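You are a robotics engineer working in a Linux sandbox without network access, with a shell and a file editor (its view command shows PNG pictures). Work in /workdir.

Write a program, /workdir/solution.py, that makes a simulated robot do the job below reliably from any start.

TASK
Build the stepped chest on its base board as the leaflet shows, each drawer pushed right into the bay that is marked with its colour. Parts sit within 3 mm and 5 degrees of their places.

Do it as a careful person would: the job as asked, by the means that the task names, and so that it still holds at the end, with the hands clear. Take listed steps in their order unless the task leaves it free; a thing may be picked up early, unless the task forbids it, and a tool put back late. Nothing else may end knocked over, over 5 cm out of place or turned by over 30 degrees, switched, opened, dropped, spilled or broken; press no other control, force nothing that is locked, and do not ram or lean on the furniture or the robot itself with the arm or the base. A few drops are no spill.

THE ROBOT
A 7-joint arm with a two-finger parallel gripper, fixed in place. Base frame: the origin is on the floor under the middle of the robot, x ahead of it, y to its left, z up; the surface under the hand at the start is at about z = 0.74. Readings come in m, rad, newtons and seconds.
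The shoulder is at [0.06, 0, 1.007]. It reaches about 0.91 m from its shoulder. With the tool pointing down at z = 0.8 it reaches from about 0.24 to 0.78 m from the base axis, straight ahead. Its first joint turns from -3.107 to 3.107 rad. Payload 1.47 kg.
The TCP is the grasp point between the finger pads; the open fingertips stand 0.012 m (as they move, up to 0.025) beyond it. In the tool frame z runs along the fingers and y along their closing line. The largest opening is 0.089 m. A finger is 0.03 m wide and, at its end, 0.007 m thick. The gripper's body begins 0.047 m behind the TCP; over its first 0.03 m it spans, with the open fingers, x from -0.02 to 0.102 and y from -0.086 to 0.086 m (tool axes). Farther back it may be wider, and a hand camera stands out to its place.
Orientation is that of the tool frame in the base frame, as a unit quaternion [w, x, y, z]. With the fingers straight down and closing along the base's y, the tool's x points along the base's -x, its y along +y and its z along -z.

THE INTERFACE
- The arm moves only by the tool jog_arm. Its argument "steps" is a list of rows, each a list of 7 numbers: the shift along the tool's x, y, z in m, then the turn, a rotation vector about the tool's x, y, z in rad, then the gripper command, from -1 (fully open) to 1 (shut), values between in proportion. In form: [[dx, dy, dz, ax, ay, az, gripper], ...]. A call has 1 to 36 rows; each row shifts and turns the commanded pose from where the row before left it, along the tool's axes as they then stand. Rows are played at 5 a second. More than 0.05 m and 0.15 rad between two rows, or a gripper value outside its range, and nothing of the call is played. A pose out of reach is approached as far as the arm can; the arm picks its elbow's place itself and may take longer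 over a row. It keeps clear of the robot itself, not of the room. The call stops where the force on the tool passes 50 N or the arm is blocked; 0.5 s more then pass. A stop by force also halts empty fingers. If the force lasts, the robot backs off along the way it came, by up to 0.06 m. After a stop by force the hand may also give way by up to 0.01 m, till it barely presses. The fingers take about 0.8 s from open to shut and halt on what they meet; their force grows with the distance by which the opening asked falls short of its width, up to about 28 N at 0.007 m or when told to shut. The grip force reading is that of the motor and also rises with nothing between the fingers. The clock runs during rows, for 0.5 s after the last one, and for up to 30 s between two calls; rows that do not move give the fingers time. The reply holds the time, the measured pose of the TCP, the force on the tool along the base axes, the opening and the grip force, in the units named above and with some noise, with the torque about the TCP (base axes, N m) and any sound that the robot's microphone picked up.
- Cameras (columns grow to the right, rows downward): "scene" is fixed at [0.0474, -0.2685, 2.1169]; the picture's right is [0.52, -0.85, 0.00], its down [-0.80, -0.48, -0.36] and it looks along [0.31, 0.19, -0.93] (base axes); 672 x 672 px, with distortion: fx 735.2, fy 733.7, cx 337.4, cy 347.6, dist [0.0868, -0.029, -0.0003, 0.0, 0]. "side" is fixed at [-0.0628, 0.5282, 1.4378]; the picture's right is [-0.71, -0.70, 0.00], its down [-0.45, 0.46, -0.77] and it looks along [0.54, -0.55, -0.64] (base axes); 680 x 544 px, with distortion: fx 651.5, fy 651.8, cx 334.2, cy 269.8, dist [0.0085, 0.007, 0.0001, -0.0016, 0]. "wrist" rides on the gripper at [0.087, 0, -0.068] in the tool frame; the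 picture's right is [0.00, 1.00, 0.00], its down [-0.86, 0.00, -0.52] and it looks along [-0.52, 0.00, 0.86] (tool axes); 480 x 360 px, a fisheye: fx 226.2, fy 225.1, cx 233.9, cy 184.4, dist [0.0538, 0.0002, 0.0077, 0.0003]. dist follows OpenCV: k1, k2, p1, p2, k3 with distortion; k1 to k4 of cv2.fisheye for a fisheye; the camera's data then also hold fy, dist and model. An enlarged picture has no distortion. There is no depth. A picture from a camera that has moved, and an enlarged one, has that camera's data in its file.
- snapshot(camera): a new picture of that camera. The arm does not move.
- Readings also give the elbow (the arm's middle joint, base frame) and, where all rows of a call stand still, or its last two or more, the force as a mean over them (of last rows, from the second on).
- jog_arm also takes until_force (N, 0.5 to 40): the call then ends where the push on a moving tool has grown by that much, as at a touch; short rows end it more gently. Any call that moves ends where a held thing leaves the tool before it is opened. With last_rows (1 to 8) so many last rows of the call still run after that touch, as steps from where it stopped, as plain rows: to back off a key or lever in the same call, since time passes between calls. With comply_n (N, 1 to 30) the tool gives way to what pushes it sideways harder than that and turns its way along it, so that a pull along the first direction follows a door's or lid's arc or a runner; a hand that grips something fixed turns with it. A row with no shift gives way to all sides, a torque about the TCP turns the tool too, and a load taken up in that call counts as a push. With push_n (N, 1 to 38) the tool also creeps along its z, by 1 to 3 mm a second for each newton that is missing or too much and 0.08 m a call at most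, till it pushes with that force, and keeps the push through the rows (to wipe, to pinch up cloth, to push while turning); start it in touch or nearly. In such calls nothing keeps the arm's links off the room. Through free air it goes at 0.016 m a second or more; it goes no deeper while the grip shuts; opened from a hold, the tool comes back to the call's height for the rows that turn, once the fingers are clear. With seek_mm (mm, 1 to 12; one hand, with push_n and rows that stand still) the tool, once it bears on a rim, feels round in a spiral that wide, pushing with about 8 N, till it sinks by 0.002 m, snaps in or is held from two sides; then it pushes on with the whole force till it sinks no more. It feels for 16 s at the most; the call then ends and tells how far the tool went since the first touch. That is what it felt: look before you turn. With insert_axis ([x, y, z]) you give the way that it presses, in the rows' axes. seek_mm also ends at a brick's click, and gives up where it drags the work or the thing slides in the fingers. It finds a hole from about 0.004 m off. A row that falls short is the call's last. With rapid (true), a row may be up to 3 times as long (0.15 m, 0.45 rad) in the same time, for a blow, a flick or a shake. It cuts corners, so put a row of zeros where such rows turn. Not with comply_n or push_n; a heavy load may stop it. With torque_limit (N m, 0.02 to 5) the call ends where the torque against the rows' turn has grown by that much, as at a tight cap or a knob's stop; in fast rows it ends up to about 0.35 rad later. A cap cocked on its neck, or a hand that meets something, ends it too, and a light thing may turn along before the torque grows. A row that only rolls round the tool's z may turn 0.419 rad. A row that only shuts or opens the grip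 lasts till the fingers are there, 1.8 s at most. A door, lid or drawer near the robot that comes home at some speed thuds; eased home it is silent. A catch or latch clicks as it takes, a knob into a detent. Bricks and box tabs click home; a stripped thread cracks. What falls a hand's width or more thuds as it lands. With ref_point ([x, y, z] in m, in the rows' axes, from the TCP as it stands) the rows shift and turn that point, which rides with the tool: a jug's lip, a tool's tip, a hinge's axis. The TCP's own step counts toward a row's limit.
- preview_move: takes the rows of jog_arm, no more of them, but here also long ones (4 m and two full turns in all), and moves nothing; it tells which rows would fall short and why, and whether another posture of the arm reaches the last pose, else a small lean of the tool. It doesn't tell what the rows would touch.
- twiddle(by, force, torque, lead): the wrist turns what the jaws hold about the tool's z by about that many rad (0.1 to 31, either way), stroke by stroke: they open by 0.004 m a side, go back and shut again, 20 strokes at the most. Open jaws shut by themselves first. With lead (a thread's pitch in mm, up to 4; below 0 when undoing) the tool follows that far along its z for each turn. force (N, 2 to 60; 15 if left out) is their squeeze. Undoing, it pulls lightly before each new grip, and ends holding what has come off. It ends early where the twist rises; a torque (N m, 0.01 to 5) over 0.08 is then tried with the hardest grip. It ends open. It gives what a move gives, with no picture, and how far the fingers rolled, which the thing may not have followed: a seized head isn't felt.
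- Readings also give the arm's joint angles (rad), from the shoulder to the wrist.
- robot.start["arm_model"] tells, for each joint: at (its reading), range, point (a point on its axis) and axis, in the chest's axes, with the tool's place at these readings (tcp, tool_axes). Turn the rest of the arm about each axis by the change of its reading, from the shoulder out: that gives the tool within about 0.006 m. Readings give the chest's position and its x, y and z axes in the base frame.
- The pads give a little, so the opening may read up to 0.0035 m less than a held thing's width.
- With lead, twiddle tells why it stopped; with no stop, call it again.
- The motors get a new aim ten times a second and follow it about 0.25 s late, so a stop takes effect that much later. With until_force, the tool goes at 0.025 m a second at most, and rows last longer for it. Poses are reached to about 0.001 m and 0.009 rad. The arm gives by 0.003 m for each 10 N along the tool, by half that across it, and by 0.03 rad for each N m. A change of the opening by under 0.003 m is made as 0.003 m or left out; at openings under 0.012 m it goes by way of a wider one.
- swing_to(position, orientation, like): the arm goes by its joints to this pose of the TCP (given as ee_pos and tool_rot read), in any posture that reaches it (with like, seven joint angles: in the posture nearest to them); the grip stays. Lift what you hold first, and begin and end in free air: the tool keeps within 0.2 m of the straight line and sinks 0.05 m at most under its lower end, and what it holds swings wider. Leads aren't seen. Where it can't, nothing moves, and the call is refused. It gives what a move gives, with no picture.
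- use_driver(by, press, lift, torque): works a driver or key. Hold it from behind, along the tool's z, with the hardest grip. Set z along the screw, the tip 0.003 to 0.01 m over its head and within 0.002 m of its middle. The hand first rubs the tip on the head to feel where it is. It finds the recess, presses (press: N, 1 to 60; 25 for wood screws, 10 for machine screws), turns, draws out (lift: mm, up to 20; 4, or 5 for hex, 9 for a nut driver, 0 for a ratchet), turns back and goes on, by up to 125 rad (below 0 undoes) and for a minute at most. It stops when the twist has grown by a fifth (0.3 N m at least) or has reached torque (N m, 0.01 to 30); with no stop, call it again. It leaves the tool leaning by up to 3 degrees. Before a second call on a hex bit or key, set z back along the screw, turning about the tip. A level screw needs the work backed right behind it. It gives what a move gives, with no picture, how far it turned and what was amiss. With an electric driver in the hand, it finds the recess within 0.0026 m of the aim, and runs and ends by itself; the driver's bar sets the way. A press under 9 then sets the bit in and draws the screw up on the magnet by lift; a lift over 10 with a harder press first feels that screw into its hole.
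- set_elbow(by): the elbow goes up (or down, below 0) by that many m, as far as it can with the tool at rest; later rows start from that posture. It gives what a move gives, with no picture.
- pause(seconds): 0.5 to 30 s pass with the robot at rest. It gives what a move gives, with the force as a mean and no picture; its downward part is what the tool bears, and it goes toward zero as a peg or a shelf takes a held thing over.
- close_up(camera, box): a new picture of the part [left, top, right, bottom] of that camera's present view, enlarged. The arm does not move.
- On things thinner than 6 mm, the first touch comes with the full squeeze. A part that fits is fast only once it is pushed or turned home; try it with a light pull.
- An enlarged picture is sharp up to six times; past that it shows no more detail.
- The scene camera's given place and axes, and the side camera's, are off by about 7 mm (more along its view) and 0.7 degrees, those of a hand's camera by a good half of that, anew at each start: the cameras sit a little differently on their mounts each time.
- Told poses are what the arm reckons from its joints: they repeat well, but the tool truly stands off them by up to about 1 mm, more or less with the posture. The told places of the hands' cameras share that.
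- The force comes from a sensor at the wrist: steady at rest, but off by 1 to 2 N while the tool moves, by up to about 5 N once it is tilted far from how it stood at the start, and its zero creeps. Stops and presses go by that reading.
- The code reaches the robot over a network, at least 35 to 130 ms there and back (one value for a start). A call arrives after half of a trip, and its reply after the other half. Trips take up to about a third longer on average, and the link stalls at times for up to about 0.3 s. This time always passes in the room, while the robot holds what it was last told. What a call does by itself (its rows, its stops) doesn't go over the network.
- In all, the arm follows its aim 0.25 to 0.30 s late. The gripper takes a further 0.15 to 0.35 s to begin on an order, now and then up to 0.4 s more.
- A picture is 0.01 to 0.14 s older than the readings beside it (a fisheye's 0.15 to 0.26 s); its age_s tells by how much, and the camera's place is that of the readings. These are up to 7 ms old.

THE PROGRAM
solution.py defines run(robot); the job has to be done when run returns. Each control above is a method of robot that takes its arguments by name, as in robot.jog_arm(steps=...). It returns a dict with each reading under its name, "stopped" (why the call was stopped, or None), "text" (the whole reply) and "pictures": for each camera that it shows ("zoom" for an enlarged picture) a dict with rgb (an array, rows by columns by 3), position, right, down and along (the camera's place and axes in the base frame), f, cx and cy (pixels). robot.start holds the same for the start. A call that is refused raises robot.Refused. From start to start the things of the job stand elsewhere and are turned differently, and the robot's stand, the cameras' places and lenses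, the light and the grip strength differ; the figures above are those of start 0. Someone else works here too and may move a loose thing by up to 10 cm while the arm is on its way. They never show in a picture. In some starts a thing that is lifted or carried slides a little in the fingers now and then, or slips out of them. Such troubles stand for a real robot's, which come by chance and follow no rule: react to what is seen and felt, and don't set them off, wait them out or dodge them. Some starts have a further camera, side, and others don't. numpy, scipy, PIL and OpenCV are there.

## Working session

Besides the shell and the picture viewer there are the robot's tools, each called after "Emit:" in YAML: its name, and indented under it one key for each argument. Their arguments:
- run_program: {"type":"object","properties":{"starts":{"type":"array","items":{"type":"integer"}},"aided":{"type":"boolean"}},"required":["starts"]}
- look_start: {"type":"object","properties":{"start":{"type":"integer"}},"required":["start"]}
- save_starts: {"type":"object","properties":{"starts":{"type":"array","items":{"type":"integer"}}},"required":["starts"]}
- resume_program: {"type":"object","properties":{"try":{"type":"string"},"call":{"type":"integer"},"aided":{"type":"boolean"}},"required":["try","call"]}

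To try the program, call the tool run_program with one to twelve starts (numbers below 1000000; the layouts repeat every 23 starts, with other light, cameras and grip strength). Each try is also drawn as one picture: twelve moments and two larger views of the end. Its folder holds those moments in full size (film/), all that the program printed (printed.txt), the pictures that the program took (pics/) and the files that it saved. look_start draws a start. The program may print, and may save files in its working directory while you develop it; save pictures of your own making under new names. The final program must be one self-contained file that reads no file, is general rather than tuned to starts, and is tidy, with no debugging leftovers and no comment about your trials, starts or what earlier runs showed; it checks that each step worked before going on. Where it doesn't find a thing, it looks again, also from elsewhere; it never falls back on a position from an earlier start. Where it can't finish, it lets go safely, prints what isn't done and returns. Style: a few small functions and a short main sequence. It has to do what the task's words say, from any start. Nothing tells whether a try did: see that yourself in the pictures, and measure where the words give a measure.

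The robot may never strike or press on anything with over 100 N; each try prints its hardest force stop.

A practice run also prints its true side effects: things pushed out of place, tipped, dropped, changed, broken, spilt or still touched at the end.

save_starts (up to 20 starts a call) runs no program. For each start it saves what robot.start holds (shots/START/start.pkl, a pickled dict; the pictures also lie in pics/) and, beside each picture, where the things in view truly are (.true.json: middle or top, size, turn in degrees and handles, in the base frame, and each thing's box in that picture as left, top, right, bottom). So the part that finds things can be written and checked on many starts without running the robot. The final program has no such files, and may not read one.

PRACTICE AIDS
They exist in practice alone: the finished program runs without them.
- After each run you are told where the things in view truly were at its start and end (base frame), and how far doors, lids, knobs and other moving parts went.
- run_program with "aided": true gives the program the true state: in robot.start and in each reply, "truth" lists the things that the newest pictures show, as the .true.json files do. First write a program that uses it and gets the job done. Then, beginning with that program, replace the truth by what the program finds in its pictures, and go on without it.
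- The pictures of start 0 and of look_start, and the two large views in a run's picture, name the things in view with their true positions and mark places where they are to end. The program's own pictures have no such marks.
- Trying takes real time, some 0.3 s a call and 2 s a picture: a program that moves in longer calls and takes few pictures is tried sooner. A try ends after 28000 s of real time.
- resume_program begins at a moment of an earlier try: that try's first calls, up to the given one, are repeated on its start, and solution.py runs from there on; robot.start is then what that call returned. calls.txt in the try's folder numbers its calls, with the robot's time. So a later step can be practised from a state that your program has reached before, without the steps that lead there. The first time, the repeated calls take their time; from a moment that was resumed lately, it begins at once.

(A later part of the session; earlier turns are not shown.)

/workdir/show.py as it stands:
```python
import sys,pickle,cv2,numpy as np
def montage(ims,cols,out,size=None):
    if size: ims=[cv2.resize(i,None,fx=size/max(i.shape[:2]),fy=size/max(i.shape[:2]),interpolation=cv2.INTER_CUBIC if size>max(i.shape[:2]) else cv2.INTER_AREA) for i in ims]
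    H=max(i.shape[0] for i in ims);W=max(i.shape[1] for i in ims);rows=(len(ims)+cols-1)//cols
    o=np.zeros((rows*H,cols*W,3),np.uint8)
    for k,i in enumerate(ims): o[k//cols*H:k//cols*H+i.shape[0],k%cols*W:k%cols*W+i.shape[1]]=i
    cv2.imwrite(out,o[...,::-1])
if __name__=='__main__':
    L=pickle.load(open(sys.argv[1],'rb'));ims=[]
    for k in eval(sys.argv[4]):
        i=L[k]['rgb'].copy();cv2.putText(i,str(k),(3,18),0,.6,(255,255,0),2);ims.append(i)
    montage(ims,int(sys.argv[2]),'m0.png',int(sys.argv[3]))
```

View /workdir/m0.png

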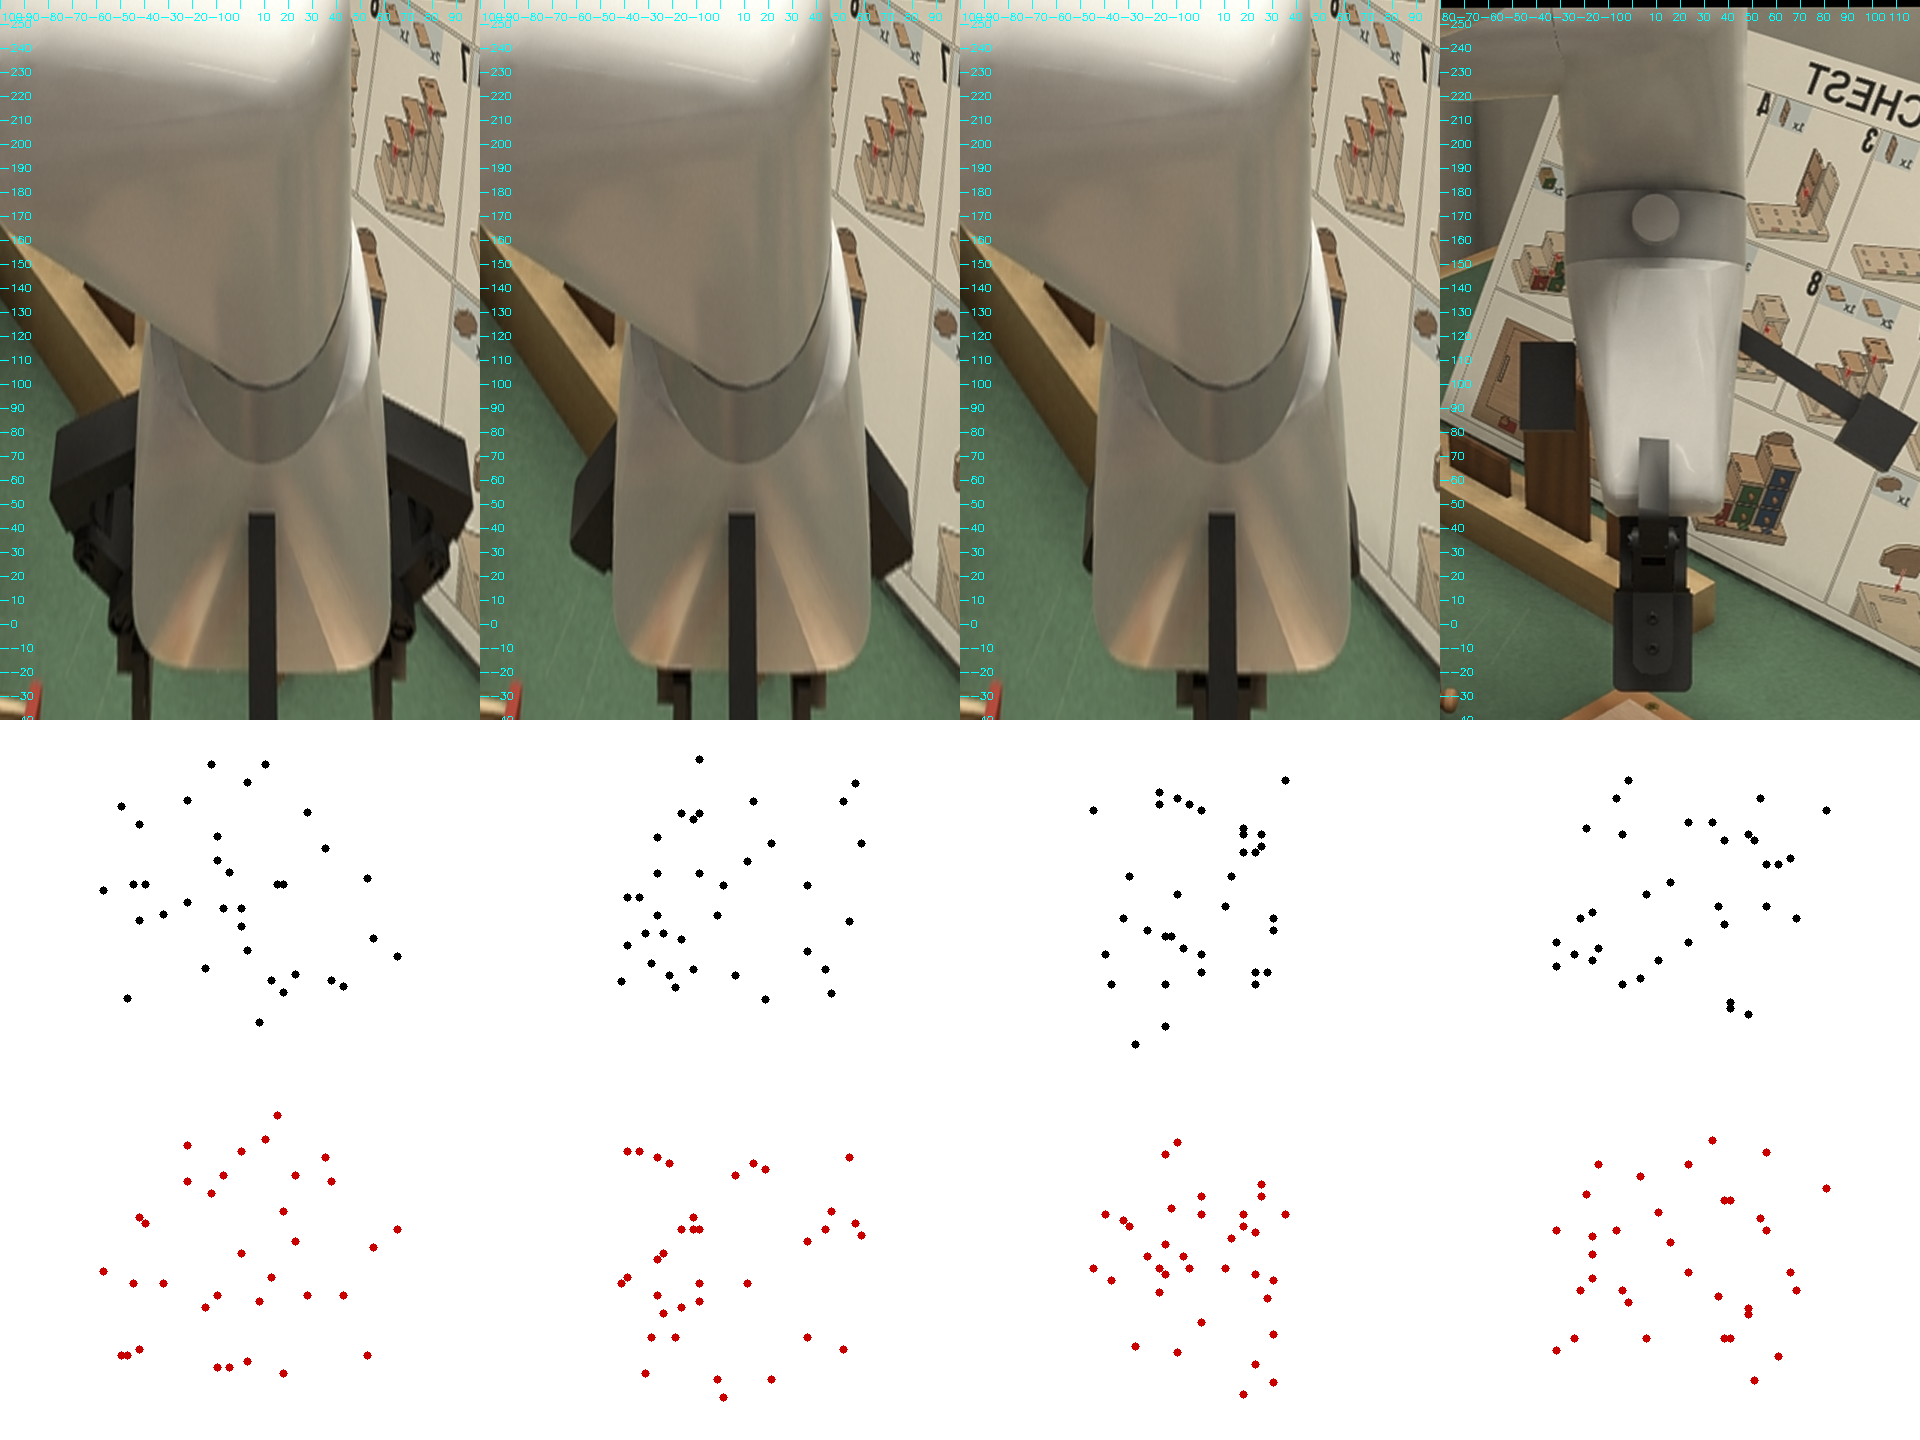

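```bash
cd /workdir; python3 - <<'E'
from meas import *
from scipy.optimize import minimize
np.set_printoptions(suppress=True,linewidth=200,precision=3)
O=pickle.load(open('runs/006_start0/lat.pkl','rb'))
def peaks(P,kmax,dk):
    g=np.arange(-kmax,kmax+dk/2,dk);K=np.stack(np.meshgrid(g,g,g[g>=0]),-1).reshape(-1,3);n=np.linalg.norm(K,axis=1);K=K[(n>kmax*.4)&(n<kmax)]
    P=P-P.mean(0);S=np.concatenate([abs(np.exp(2j*np.pi*K[i:i+20000]@P.T).mean(1)) for i in range(0,len(K),20000)]);out=[]
    for _ in range(4):
        i=S.argmax();k=minimize(lambda k:-abs(np.exp(2j*np.pi*P@k).mean()),K[i],method='Nelder-Mead');out.append(k.x);print('  ',k.x,round(1/np.linalg.norm(k.x),3),round(-k.fun,2));S[np.linalg.norm(K-K[i],axis=1)<kmax*.3]=0;S[np.linalg.norm(K+K[i],axis=1)<kmax*.3]=0
for s,e in ((0,35),(35,70),(0,70),(70,140)):
    print(s,e);peaks(np.array([o[1][:3,3] for o in O[s:e]])*1e3,1.3,.04)
for s in (35,105):
    print('rot',s);peaks(np.array([Rot.from_matrix(o[1][:3,:3]@O[s-1][0][:3,:3].T).as_rotvec() for o in O[s:s+35]])*1e3,.15,.005)
E
```

```text
0 35
   [-0.463  0.806  0.964] 0.747 0.61
   [-0.061 -0.055  0.874] 1.139 0.49
   [0.175 0.415 0.211] 2.011 0.51
   [-0.739 -0.215  0.717] 0.951 0.46
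35 70
   [0.393 0.006 0.604] 1.388 0.49
   [-0.592  0.823  0.77 ] 0.786 0.48
   [-0.054  0.571  1.02 ] 0.854 0.45
   [-0.514 -0.128  0.481] 1.399 0.45
0 70
   [ 0.533 -0.411  0.727] 1.009 0.39
   [-0.047 -0.044  0.809] 1.233 0.38
   [ 0.527 -0.065  0.589] 1.261 0.35
   [-0.48  -0.051  0.46 ] 1.499 0.34
70 140
   [-0.579  0.381  0.989] 0.828 0.34
   [ 1.105 -0.044  0.506] 0.822 0.34
   [ 0.419 -0.913  0.015] 0.995 0.32
   [0.663 0.292 0.075] 1.374 0.31
rot 35
   [0.003 0.004 0.113] 8.874 0.53
   [-0.019  0.107  0.019] 9.037 0.47
   [-0.049 -0.111  0.066] 7.247 0.46
   [ 0.048 -0.083  0.005] 10.443 0.44
rot 105
   [-0.08  -0.051  0.105] 7.077 0.53
   [ 0.108 -0.076  0.006] 7.564 0.47
   [-0.099 -0.054  0.059] 7.867 0.46
   [0.075 0.047 0.105] 7.264 0.43
```

```bash
cd /workdir; python3 - <<'E'
from meas import *
np.set_printoptions(suppress=True,linewidth=200,precision=1)
O=pickle.load(open('runs/006_start0/lat.pkl','rb'))
P=np.array([o[1][:3,3] for o in O])*1e3;C=np.array([o[0][:3,3] for o in O])*1e3
D=np.diff(P,axis=0);k=np.r_[0:69,70:139]
print([ (a,round(abs(np.exp(2j*np.pi*(D[k,:2]@[np.cos(np.radians(a)),np.sin(np.radians(a))])).mean()),2)) for a in range(0,180,10)])
print(abs(np.exp(2j*np.pi*D[k,2]).mean()))
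for i in range(70,92): print((C[i+1]-C[i]),D[i],P[i+1]-C[i+1])
E=(P-C);print(np.corrcoef(np.c_[E[1:][k],np.diff(C,axis=0)[k],E[:-1][k]].T)[:3].round(2).tolist())
E
```

```text
[(0, np.float64(0.05)), (10, np.float64(0.02)), (20, np.float64(0.08)), (30, np.float64(0.3)), (40, np.float64(0.08)), (50, np.float64(0.08)), (60, np.float64(0.1)), (70, np.float64(0.05)), (80, np.float64(0.05)), (90, np.float64(0.08)), (100, np.float64(0.06)), (110, np.float64(0.06)), (120, np.float64(0.3)), (130, np.float64(0.05)), (140, np.float64(0.12)), (150, np.float64(0.08)), (160, np.float64(0.07)), (170, np.float64(0.09))]
0.3462893638166967
[1.9 1.1 2.7] [2.2 0.9 2.4] [ 0.1 -0.1 -0.2]
[-0.7 -0.1 -2.5] [-1.5  0.2 -2. ] [-0.7  0.2  0.3]
[ 0.9 -1.7  0.1] [ 1.1 -1.8 -0.1] [-0.5  0.   0.1]
[0.2 1.3 0.8] [0.6 1.6 1. ] [-0.2  0.3  0.2]
[-0.2  0.7 -0.8] [-0.2  0.2 -1.1] [-0.2 -0.2 -0.1]
[-2.   0.4  2.1] [-2.   1.   1.9] [-0.2  0.4 -0.2]
[ 1.7 -2.6 -2.5] [ 1.8 -3.2 -2.2] [-0.1 -0.2  0.1]
[0.4 1.4 2.3] [0.5 1.3 2. ] [-0.  -0.3 -0.2]
[ 0.3 -1.7 -2.4] [-0.2 -1.4 -2.3] [-0.5  0.1 -0.1]
[-1.1  0.9  1.2] [-0.6  1.   1.2] [-0.   0.2 -0.1]
[-0.9  0.6 -0.4] [-1.3  0.4 -0.2] [-0.4 -0.   0.1]
[0.9 0.2 0.1] [0.6 0.3 0. ] [-0.7  0.1  0. ]
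[ 1.  -0.2  2.1] [ 1.5 -0.3  2.1] [-0.2  0.   0. ]
[-0.9 -2.  -0.4] [-1.2 -2.  -1. ] [-0.5 -0.  -0.6]
[-0.5  2.3 -2.6] [ 0.   2.4 -2.1] [ 0.1  0.1 -0.1]
[ 1.2 -0.4  1.3] [ 1.2 -0.6  1.4] [ 0.1 -0.2  0. ]
[-2.6 -2.   0.3] [-3.  -1.8 -0.2] [-0.3 -0.  -0.5]
[ 1.2  2.7 -2.3] [ 1.2  2.1 -1.9] [-0.3 -0.6 -0.1]
[-0.5 -2.5  2.3] [-0.1 -2.4  2.3] [ 0.1 -0.5 -0.1]
[-0.3  2.9 -0.3] [-0.8  3.2 -0.2] [-0.4 -0.2  0. ]
[ 2.2 -1.8 -0.2] [ 2.4 -2.2 -0.1] [-0.2 -0.6  0.2]
[-2.  -0.4 -0.3] [-2.1  0.4 -0.8] [-0.4  0.2 -0.3]
[[1.0, 0.04, 0.03, -0.12, -0.1, 0.01, 0.26, 0.06, -0.1], [0.04, 1.0, 0.16, -0.14, -0.07, -0.07, 0.01, 0.3, 0.09], [0.03, 0.16, 1.0, -0.09, -0.03, -0.14, 0.02, 0.1, 0.18]]
```

```bash
cd /workdir
cat > core.py <<'E'
"""Builds the stepped chest with the hand camera: find, grip, measure in the hand, fit, check."""
import cv2
import numpy as np
from scipy.optimize import least_squares
from scipy.spatial.transform import Rotation

MM = 1e-3


class Trouble(Exception):
    """A step did not work."""


# ---------------------------------------------------------------- poses

def pose(position=(0, 0, 0), rotation=np.eye(3)):
    T = np.eye(4)
    T[:3, :3], T[:3, 3] = rotation, position
    return T


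def shift(x=0, y=0, z=0):
    """A translation in millimetres."""
    return pose(np.array([x, y, z]) * MM)


def turn(x=0, y=0, z=0):
    """A rotation by a rotation vector in radians."""
    return pose(rotation=Rotation.from_rotvec([x, y, z]).as_matrix())


def step_pose(step):
    return pose(step[:3]) @ turn(*step[3:6])


def step_between(A, B):
    """Shift and rotation vector that lead from A to B, in A's axes."""
    D = inv(A) @ B
    return np.r_[D[:3, 3], Rotation.from_matrix(D[:3, :3]).as_rotvec()]


def inv(T):
    return pose(-T[:3, :3].T @ T[:3, 3], T[:3, :3].T)


def apply(T, points):
    return np.asarray(points) @ T[:3, :3].T + T[:3, 3]


def heading(T):
    return np.arctan2(T[1, 0], T[0, 0])


def hand(camera_side, lean=0.0):
    """Fingers down, the camera towards that azimuth, the wrist leaning towards the camera."""
    return turn(z=camera_side) @ turn(y=lean) @ turn(x=np.pi)


def tip_length(opening):
    """How far (mm) the fingertips stand beyond the TCP at this opening (mm)."""
    return np.sqrt(55 ** 2 - (opening / 2 - 8.94) ** 2) - 30


# ---------------------------------------------------------------- the arm

class Arm:
    """Motion in base-frame poses on top of the robot's relative rows."""
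    FULL = 88.8

    def __init__(self, robot):
        self.robot = robot
        self.model = robot.start["arm_model"]
        self.grip = -1.0
        self.read(robot.start, moved_freely=False)

    def read(self, reply, moved_freely=True):
        self.reply = reply
        w, x, y, z = reply["tool_rot"]
        self.pose = pose(reply["ee_pos"], Rotation.from_quat([x, y, z, w]).as_matrix())
        self.opening = reply["grip_width"] / MM
        if moved_freely:
            lag = step_between(self.pose, self.aim)
            moved_freely = np.linalg.norm(lag[:3]) < 1.5 * MM and np.linalg.norm(lag[3:]) < 0.015
        if not moved_freely:
            self.aim = self.pose

    def forward(self, joints):
        m, T = self.model, np.eye(4)
        turns = Rotation.from_rotvec(np.array(m["axis"]) * (joints - m["at"])[:, None]).as_matrix()
        for R, point in zip(turns, np.array(m["point"])):
            T = T @ pose(point - R @ point, R)
        return pose(self.reply["chest position"]) @ T @ pose(m["tcp"], np.array(m["tool_axes"]).T)

    def posture(self, T):
        """Joint angles for T that keep clear of the joints' ends, or None if out of reach."""
        def cost(q):
            miss = step_between(self.forward(q), T)
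            ends = np.maximum(0, [abs(q[6]) - 2.4, q[3] - 2.65, 0.7 - q[3], abs(q[1]) - 1.3])
            return np.r_[miss[:3] * 300, miss[3:] * 100, 2 * ends, 0.1 * q[2], 0.1 * q[4]]
        azimuth = np.arctan2(T[1, 3], T[0, 3] - 0.06)
        roll = (azimuth - heading(T) + np.pi) % (2 * np.pi) - np.pi
        low, high = np.array(self.model["range"]).T
        best = None
        for side in {np.sign(roll) or 1, 1, -1} if abs(roll) > 2.3 else (0,):
            wrist = 2.4 * side if side else roll
            seed = [azimuth - 0.7 * side, 0.2, 0.7 * side, 1.8, 0, 1.2, wrist]
            fit = least_squares(cost, seed, bounds=(low, high), max_nfev=40, ftol=1e-3)
            if best is None or fit.cost < best.cost:
                best = fit
        reached = np.linalg.norm(best.fun[:6]) < 0.3 and best.x[3] > 0.62
        return best.x if reached else None

    def reaches(self, *poses):
        return all(self.posture(T) is not None for T in poses)

    def rows(self, targets, speed):
        """Rows along straight lines through the targets, speed mm to a row at most."""
        rows, at = [], self.aim
        for target in targets:
            start, step = at, step_between(at, target)
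            count = int(max(np.linalg.norm(step[:3]) / MM / speed, np.linalg.norm(step[3:]) / 0.12)) + 1
            for k in range(1, count + 1):
                following = start @ step_pose(step * k / count)
                rows.append([*map(float, step_between(at, following)), self.grip])
                at = following
        return rows

    def move(self, *targets, speed=30, rest=1, **options):
        """Goes through the targets; returns why it stopped early, or None."""
        rows = self.rows(targets, speed) + [[0] * 6 + [self.grip]] * rest
        for first in range(0, len(rows), 36):
            for row in rows[first:first + 36]:
                self.aim = self.aim @ step_pose(row)
            reply = self.robot.jog_arm(steps=rows[first:first + 36], **options)
            self.read(reply, moved_freely=not reply["stopped"])
            if reply["stopped"]:
                return reply["stopped"]
        return None

    def go(self, *targets, **options):
        """A move through free air that has to arrive."""
        stopped = self.move(*targets, **options)
        miss = step_between(self.pose, targets[-1])
        if stopped or np.linalg.norm(miss[:3]) > 4 * MM or np.linalg.norm(miss[3:]) > 0.04:
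            raise Trouble(f"the arm did not arrive ({stopped or 'out of reach'})")

    def swing(self, T, like):
        x, y, z, w = Rotation.from_matrix(T[:3, :3]).as_quat()
        reply = self.robot.swing_to(position=T[:3, 3].tolist(), orientation=[w, x, y, z], like=like.tolist())
        self.read(reply, moved_freely=False)

    def set_opening(self, opening):
        self.grip = float(np.clip(1 - 2 * opening / self.FULL, -1, 1))
        self.move(rest=4)


# ---------------------------------------------------------------- the hand camera

def camera_pose(picture):
    return pose(picture["position"], np.array([picture["right"], picture["down"], picture["along"]]).T)


class View:
    """An enlarged picture with the tool's pose at that moment."""

    def __init__(self, picture, eye):
        self.rgb, self.eye = picture["rgb"], eye
        self.f, self.centre = picture["f"], np.array([picture["cx"], picture["cy"]])
        self.told = camera_pose(picture)
        self.smooth = cv2.GaussianBlur(np.sqrt(self.rgb.astype(np.float32)), (0, 0), 0.7)

    @property
    def camera(self):
        return self.told @ self.eye.error

    @property
    def tool(self):
        return self.told @ inv(self.eye.mount)

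    def pixels(self, points, camera=None):
        local = apply(inv(self.camera if camera is None else camera), points)
        return local[..., :2] / np.maximum(local[..., 2:], 1e-3) * self.f + self.centre

    def inside(self, pixels, margin=4):
        return ((pixels > margin) & (pixels < np.array(self.rgb.shape[1::-1]) - 1 - margin)).all(-1)


def sample(image, pixels):
    flat = pixels.reshape(len(pixels), -1, 2).astype(np.float32)
    values = cv2.remap(image, flat, None, cv2.INTER_LINEAR, borderMode=cv2.BORDER_REPLICATE)
    return values.reshape(pixels.shape[:-1] + image.shape[2:])


class Eye:
    """The hand camera, with the error of its told place once that is measured."""

    def __init__(self, arm):
        self.arm, self.lens = arm, arm.robot.start["pictures"]["wrist"]
        self.mount = inv(arm.pose) @ camera_pose(self.lens)
        self.error = np.eye(4)

    def look(self, points, margin=6):
        """An enlarged picture of these base-frame points."""
        local = apply(inv(self.arm.pose @ self.mount @ self.error), points)
        radius = np.hypot(local[:, 0], local[:, 1]) + 1e-9
        angle = np.arctan2(radius, local[:, 2])
        angle *= 1 + sum(k * angle ** (2 * n + 2) for n, k in enumerate(self.lens["dist"]))
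        pixels = local[:, :2] * (angle / radius)[:, None] * self.lens["f"] + [self.lens["cx"], self.lens["cy"]]
        size = np.array(self.lens["rgb"].shape[1::-1])
        low = np.clip(pixels.min(0) - margin, [40, 0], size - [80, 40])
        high = np.clip(pixels.max(0) + margin, low + 40, size - [40, 0])
        reply = self.arm.robot.close_up(camera="wrist", box=[*map(float, low), *map(float, high)])
        return View(reply["pictures"]["zoom"], self)

    def viewpoint(self, point, distance, orientation, angle=0.0):
        """The tool pose from which the point lies that far off, at that angle from the fingers' direction."""
        sight = np.array([-np.sin(angle), 0, np.cos(angle)]) * distance
        return pose(point) @ orientation @ pose(-sight - self.mount[:3, 3])
E
cat > solution.py <<'E'
import sys,pickle,time
sys.path.insert(0,'/workdir')
from core import *
def run(robot):
    arm=Arm(robot);eye=Eye(arm);V=[]
    arm.go(pose([0,0,1.1-arm.pose[2,3]])@arm.pose)
    ys=(.33,0,-.33) if arm.pose[1,3]>0 else (-.33,0,.33)
    for k,y in enumerate(ys):
        T=eye.viewpoint([.55,y,.74],.47,hand(0,-.42),.42)
        if k==0:
            t=time.time();q=arm.posture(T);print(q.round(2),time.time()-t);arm.swing(T,q);print(arm.reply['joint angles'],arm.reply['time_s'],step_between(arm.pose,T).round(4),step_between(arm.pose,arm.forward(np.array(arm.reply['joint angles']))).round(4))
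        arm.go(T,rest=2)
        for x0,x1 in((.24,.66),(.52,.98)):
            V.append(eye.look([[x,y+d,.74] for x in(x0,x1) for d in(-.27,0,.27)],0))
    eye.arm=None
    pickle.dump(V,open('views.pkl','wb'))
E
```

```text
(no output)
```

Emit:
run_program:
  starts: [0,3,5,8]

```text
start 0: the program ran to its end; ended at 14 s after 11 calls; force stops 0; side effects: none; picture: runs/007_start0/film.png
truly, at the start (base frame, m): tall end upright middle [0.686, 0.182, 0.819], turned -61.0 degrees; tall inner upright middle [0.736, 0.093, 0.819], turned -61.0 degrees; medium upright middle [0.662, 0.224, 0.797], turned -61.0 degrees; short upright middle [0.711, 0.138, 0.775], turned -61.0 degrees; tall back panel middle [0.648, -0.281, 0.807], turned -90.0 degrees; medium back panel middle [0.648, -0.212, 0.787], turned -90.0 degrees; short back panel middle [0.647, -0.351, 0.775], turned -90.0 degrees; wide top board middle [0.335, 0.253, 0.764], turned -88.0 degrees; narrow top board middle [0.338, 0.15, 0.764], turned -88.0 degrees; narrow top board middle [0.341, 0.057, 0.764], turned -88.0 degrees; crest strip middle [0.647, -0.421, 0.77], turned -90.0 degrees; blue chest drawer middle [0.496, -0.339, 0.758], turned 99.0 degrees; shelf board middle [0.458, 0.334, 0.763], turned -68.0 degrees; blue chest drawer middle [0.347, -0.231, 0.758], turned -82.0 degrees; shelf board middle [0.49, 0.255, 0.763], turned -68.0 degrees; blue chest drawer middle [0.348, -0.447, 0.758], turned -79.0 degrees
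truly, at the end (base frame, m): tall end upright middle [0.686, 0.182, 0.819], turned -61.0 degrees; tall inner upright middle [0.736, 0.093, 0.819], turned -61.0 degrees; medium upright middle [0.662, 0.224, 0.797], turned -61.0 degrees; short upright middle [0.711, 0.138, 0.775], turned -61.0 degrees; tall back panel middle [0.648, -0.281, 0.807], turned -90.0 degrees; medium back panel middle [0.648, -0.212, 0.787], turned -90.0 degrees; short back panel middle [0.647, -0.351, 0.775], turned -90.0 degrees; wide top board middle [0.335, 0.253, 0.764], turned -88.0 degrees; narrow top board middle [0.338, 0.15, 0.764], turned -88.0 degrees; narrow top board middle [0.341, 0.057, 0.764], turned -88.0 degrees; crest strip middle [0.647, -0.421, 0.77], turned -90.0 degrees; blue chest drawer middle [0.496, -0.339, 0.758], turned 99.0 degrees; shelf board middle [0.458, 0.334, 0.763], turned -68.0 degrees; blue chest drawer middle [0.347, -0.231, 0.758], turned -82.0 degrees; shelf board middle [0.49, 0.255, 0.763], turned -68.0 degrees; blue chest drawer middle [0.348, -0.447, 0.758], turned -79.0 degrees
[ 0.75 -0.01  0.    1.76 -0.32  1.1   0.85] 0.014494180679321289
[0.859, -0.012, -0.106, 1.758, -0.321, 1.1, 0.859] 6.1 [ 0.     -0.0003  0.0001  0.0008 -0.003  -0.0039] [-0.0004 -0.001  -0.0002  0.001  -0.001  -0.0015]

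start 3: the program ran to its end; ended at 15 s after 11 calls; force stops 0; side effects: none; picture: runs/007_start3/film.png
truly, at the start (base frame, m): tall end upright middle [0.764, 0.299, 0.819], turned -55.0 degrees; tall inner upright middle [0.823, 0.216, 0.819], turned -55.0 degrees; medium upright middle [0.736, 0.338, 0.797], turned -55.0 degrees; short upright middle [0.793, 0.258, 0.775], turned -55.0 degrees; tall back panel middle [0.673, -0.248, 0.807], turned -94.0 degrees; medium back panel middle [0.678, -0.178, 0.787], turned -94.0 degrees; short back panel middle [0.669, -0.318, 0.775], turned -94.0 degrees; wide top board middle [0.394, 0.438, 0.764], turned -91.0 degrees; narrow top board middle [0.393, 0.335, 0.764], turned -91.0 degrees; narrow top board middle [0.391, 0.242, 0.764], turned -91.0 degrees; crest strip middle [0.664, -0.388, 0.77], turned -94.0 degrees; blue chest drawer middle [0.559, -0.197, 0.758], turned -91.0 degrees; shelf board middle [0.564, 0.478, 0.763], turned -77.0 degrees; blue chest drawer middle [0.436, -0.123, 0.758], turned 84.0 degrees; shelf board middle [0.584, 0.395, 0.763], turned -77.0 degrees; blue chest drawer middle [0.399, -0.358, 0.758], turned -72.0 degrees
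truly, at the end (base frame, m): tall end upright middle [0.764, 0.299, 0.819], turned -55.0 degrees; tall inner upright middle [0.823, 0.216, 0.819], turned -55.0 degrees; medium upright middle [0.736, 0.338, 0.797], turned -55.0 degrees; short upright middle [0.793, 0.258, 0.775], turned -55.0 degrees; tall back panel middle [0.673, -0.248, 0.807], turned -94.0 degrees; medium back panel middle [0.678, -0.178, 0.787], turned -94.0 degrees; short back panel middle [0.669, -0.318, 0.775], turned -94.0 degrees; wide top board middle [0.394, 0.438, 0.764], turned -91.0 degrees; narrow top board middle [0.393, 0.335, 0.764], turned -91.0 degrees; narrow top board middle [0.391, 0.242, 0.764], turned -91.0 degrees; crest strip middle [0.664, -0.388, 0.77], turned -94.0 degrees; blue chest drawer middle [0.559, -0.197, 0.758], turned -91.0 degrees; shelf board middle [0.564, 0.478, 0.763], turned -77.0 degrees; blue chest drawer middle [0.436, -0.123, 0.758], turned 84.0 degrees; shelf board middle [0.584, 0.395, 0.763], turned -77.0 degrees; blue chest drawer middle [0.399, -0.358, 0.758], turned -72.0 degrees
[ 0.75 -0.01  0.    1.76 -0.32  1.1   0.85] 0.014525651931762695
[0.607, -0.01, 0.143, 1.754, -0.314, 1.105, 0.85] 6.1 [ 0.     -0.0001  0.0005 -0.0004  0.0009  0.002 ] [ 0.     -0.      0.0005 -0.0017 -0.0018  0.001 ]

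start 5: the program ran to its end; ended at 14 s after 11 calls; force stops 0; side effects: none; picture: runs/007_start5/film.png
truly, at the start (base frame, m): tall end upright middle [0.662, 0.192, 0.819], turned -61.0 degrees; tall inner upright middle [0.712, 0.103, 0.819], turned -61.0 degrees; medium upright middle [0.639, 0.234, 0.797], turned -61.0 degrees; short upright middle [0.687, 0.148, 0.775], turned -61.0 degrees; tall back panel middle [0.604, -0.389, 0.807], turned -89.0 degrees; medium back panel middle [0.603, -0.319, 0.787], turned -89.0 degrees; short back panel middle [0.605, -0.459, 0.775], turned -89.0 degrees; wide top board middle [0.374, 0.235, 0.764], turned -100.0 degrees; narrow top board middle [0.357, 0.133, 0.764], turned -100.0 degrees; narrow top board middle [0.342, 0.042, 0.764], turned -100.0 degrees; crest strip middle [0.605, -0.529, 0.77], turned -89.0 degrees; blue chest drawer middle [0.489, -0.367, 0.758], turned -105.0 degrees; shelf board middle [0.481, 0.332, 0.763], turned -78.0 degrees; blue chest drawer middle [0.355, -0.236, 0.758], turned 173.0 degrees; shelf board middle [0.498, 0.249, 0.763], turned -78.0 degrees; blue chest drawer middle [0.376, -0.477, 0.758], turned 16.0 degrees
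truly, at the end (base frame, m): tall end upright middle [0.662, 0.192, 0.819], turned -61.0 degrees; tall inner upright middle [0.712, 0.103, 0.819], turned -61.0 degrees; medium upright middle [0.639, 0.234, 0.797], turned -61.0 degrees; short upright middle [0.687, 0.148, 0.775], turned -61.0 degrees; tall back panel middle [0.604, -0.389, 0.807], turned -89.0 degrees; medium back panel middle [0.603, -0.319, 0.787], turned -89.0 degrees; short back panel middle [0.605, -0.459, 0.775], turned -89.0 degrees; wide top board middle [0.374, 0.235, 0.764], turned -100.0 degrees; narrow top board middle [0.357, 0.133, 0.764], turned -100.0 degrees; narrow top board middle [0.342, 0.042, 0.764], turned -100.0 degrees; crest strip middle [0.605, -0.529, 0.77], turned -89.0 degrees; blue chest drawer middle [0.489, -0.367, 0.758], turned -105.0 degrees; shelf board middle [0.481, 0.332, 0.763], turned -78.0 degrees; blue chest drawer middle [0.355, -0.236, 0.758], turned 173.0 degrees; shelf board middle [0.498, 0.249, 0.763], turned -78.0 degrees; blue chest drawer middle [0.376, -0.477, 0.758], turned 16.0 degrees
[-0.75 -0.01 -0.    1.75  0.32  1.1  -0.85] 0.014408349990844727
[-0.463, -0.009, -0.286, 1.752, 0.312, 1.105, -0.846] 6.0 [-0.0002  0.0003  0.0002 -0.0015  0.0028 -0.0024] [-0.0005  0.0004 -0.0004 -0.001   0.0003  0.0008]

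start 8: the program ran to its end; ended at 14 s after 11 calls; force stops 0; side effects: none; picture: runs/007_start8/film.png
truly, at the start (base frame, m): tall end upright middle [0.692, 0.076, 0.819], turned -54.0 degrees; tall inner upright middle [0.751, -0.007, 0.819], turned -54.0 degrees; medium upright middle [0.664, 0.115, 0.797], turned -54.0 degrees; short upright middle [0.721, 0.035, 0.775], turned -54.0 degrees; tall back panel middle [0.658, -0.327, 0.807], turned -100.0 degrees; medium back panel middle [0.67, -0.258, 0.787], turned -100.0 degrees; short back panel middle [0.646, -0.396, 0.775], turned -100.0 degrees; wide top board middle [0.367, 0.189, 0.764], turned -102.0 degrees; narrow top board middle [0.346, 0.088, 0.764], turned -102.0 degrees; narrow top board middle [0.328, -0.003, 0.764], turned -102.0 degrees; crest strip middle [0.634, -0.465, 0.77], turned -100.0 degrees; blue chest drawer middle [0.523, -0.404, 0.758], turned -93.0 degrees; shelf board middle [0.509, 0.233, 0.763], turned -103.0 degrees; blue chest drawer middle [0.361, -0.304, 0.758], turned -80.0 degrees; shelf board middle [0.489, 0.15, 0.763], turned -103.0 degrees; blue chest drawer middle [0.371, -0.556, 0.758], turned 61.0 degrees
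truly, at the end (base frame, m): tall end upright middle [0.692, 0.076, 0.819], turned -54.0 degrees; tall inner upright middle [0.751, -0.007, 0.819], turned -54.0 degrees; medium upright middle [0.664, 0.115, 0.797], turned -54.0 degrees; short upright middle [0.721, 0.035, 0.775], turned -54.0 degrees; tall back panel middle [0.658, -0.327, 0.807], turned -100.0 degrees; medium back panel middle [0.67, -0.258, 0.787], turned -100.0 degrees; short back panel middle [0.646, -0.396, 0.775], turned -100.0 degrees; wide top board middle [0.367, 0.189, 0.764], turned -102.0 degrees; narrow top board middle [0.346, 0.088, 0.764], turned -102.0 degrees; narrow top board middle [0.328, -0.003, 0.764], turned -102.0 degrees; crest strip middle [0.634, -0.465, 0.77], turned -100.0 degrees; blue chest drawer middle [0.523, -0.404, 0.758], turned -93.0 degrees; shelf board middle [0.509, 0.233, 0.763], turned -103.0 degrees; blue chest drawer middle [0.361, -0.304, 0.758], turned -80.0 degrees; shelf board middle [0.489, 0.15, 0.763], turned -103.0 degrees; blue chest drawer middle [0.371, -0.556, 0.758], turned 61.0 degrees
[-0.75 -0.01 -0.    1.76  0.32  1.1  -0.85] 0.01413869857788086
[-0.721, -0.014, -0.031, 1.761, 0.319, 1.098, -0.853] 5.8 [-0.0002 -0.0003  0.0001 -0.     -0.003  -0.    ] [-0.0005  0.0002  0.     -0.001  -0.0003  0.0026]
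```

```bash
cd /workdir; python3 - <<'E'
from core import *
import pickle
from show import montage
ims=[]
for s in (3,8):
    V=pickle.load(open(f'runs/007_start{s}/views.pkl','rb'));print([round(v.f) for v in V]);ims+=[v.rgb for v in V]
montage(ims,6,'m0.png',330)
E
```

```text
[388, 331, 388, 332, 388, 332]
[388, 332, 388, 332, 389, 332]
```

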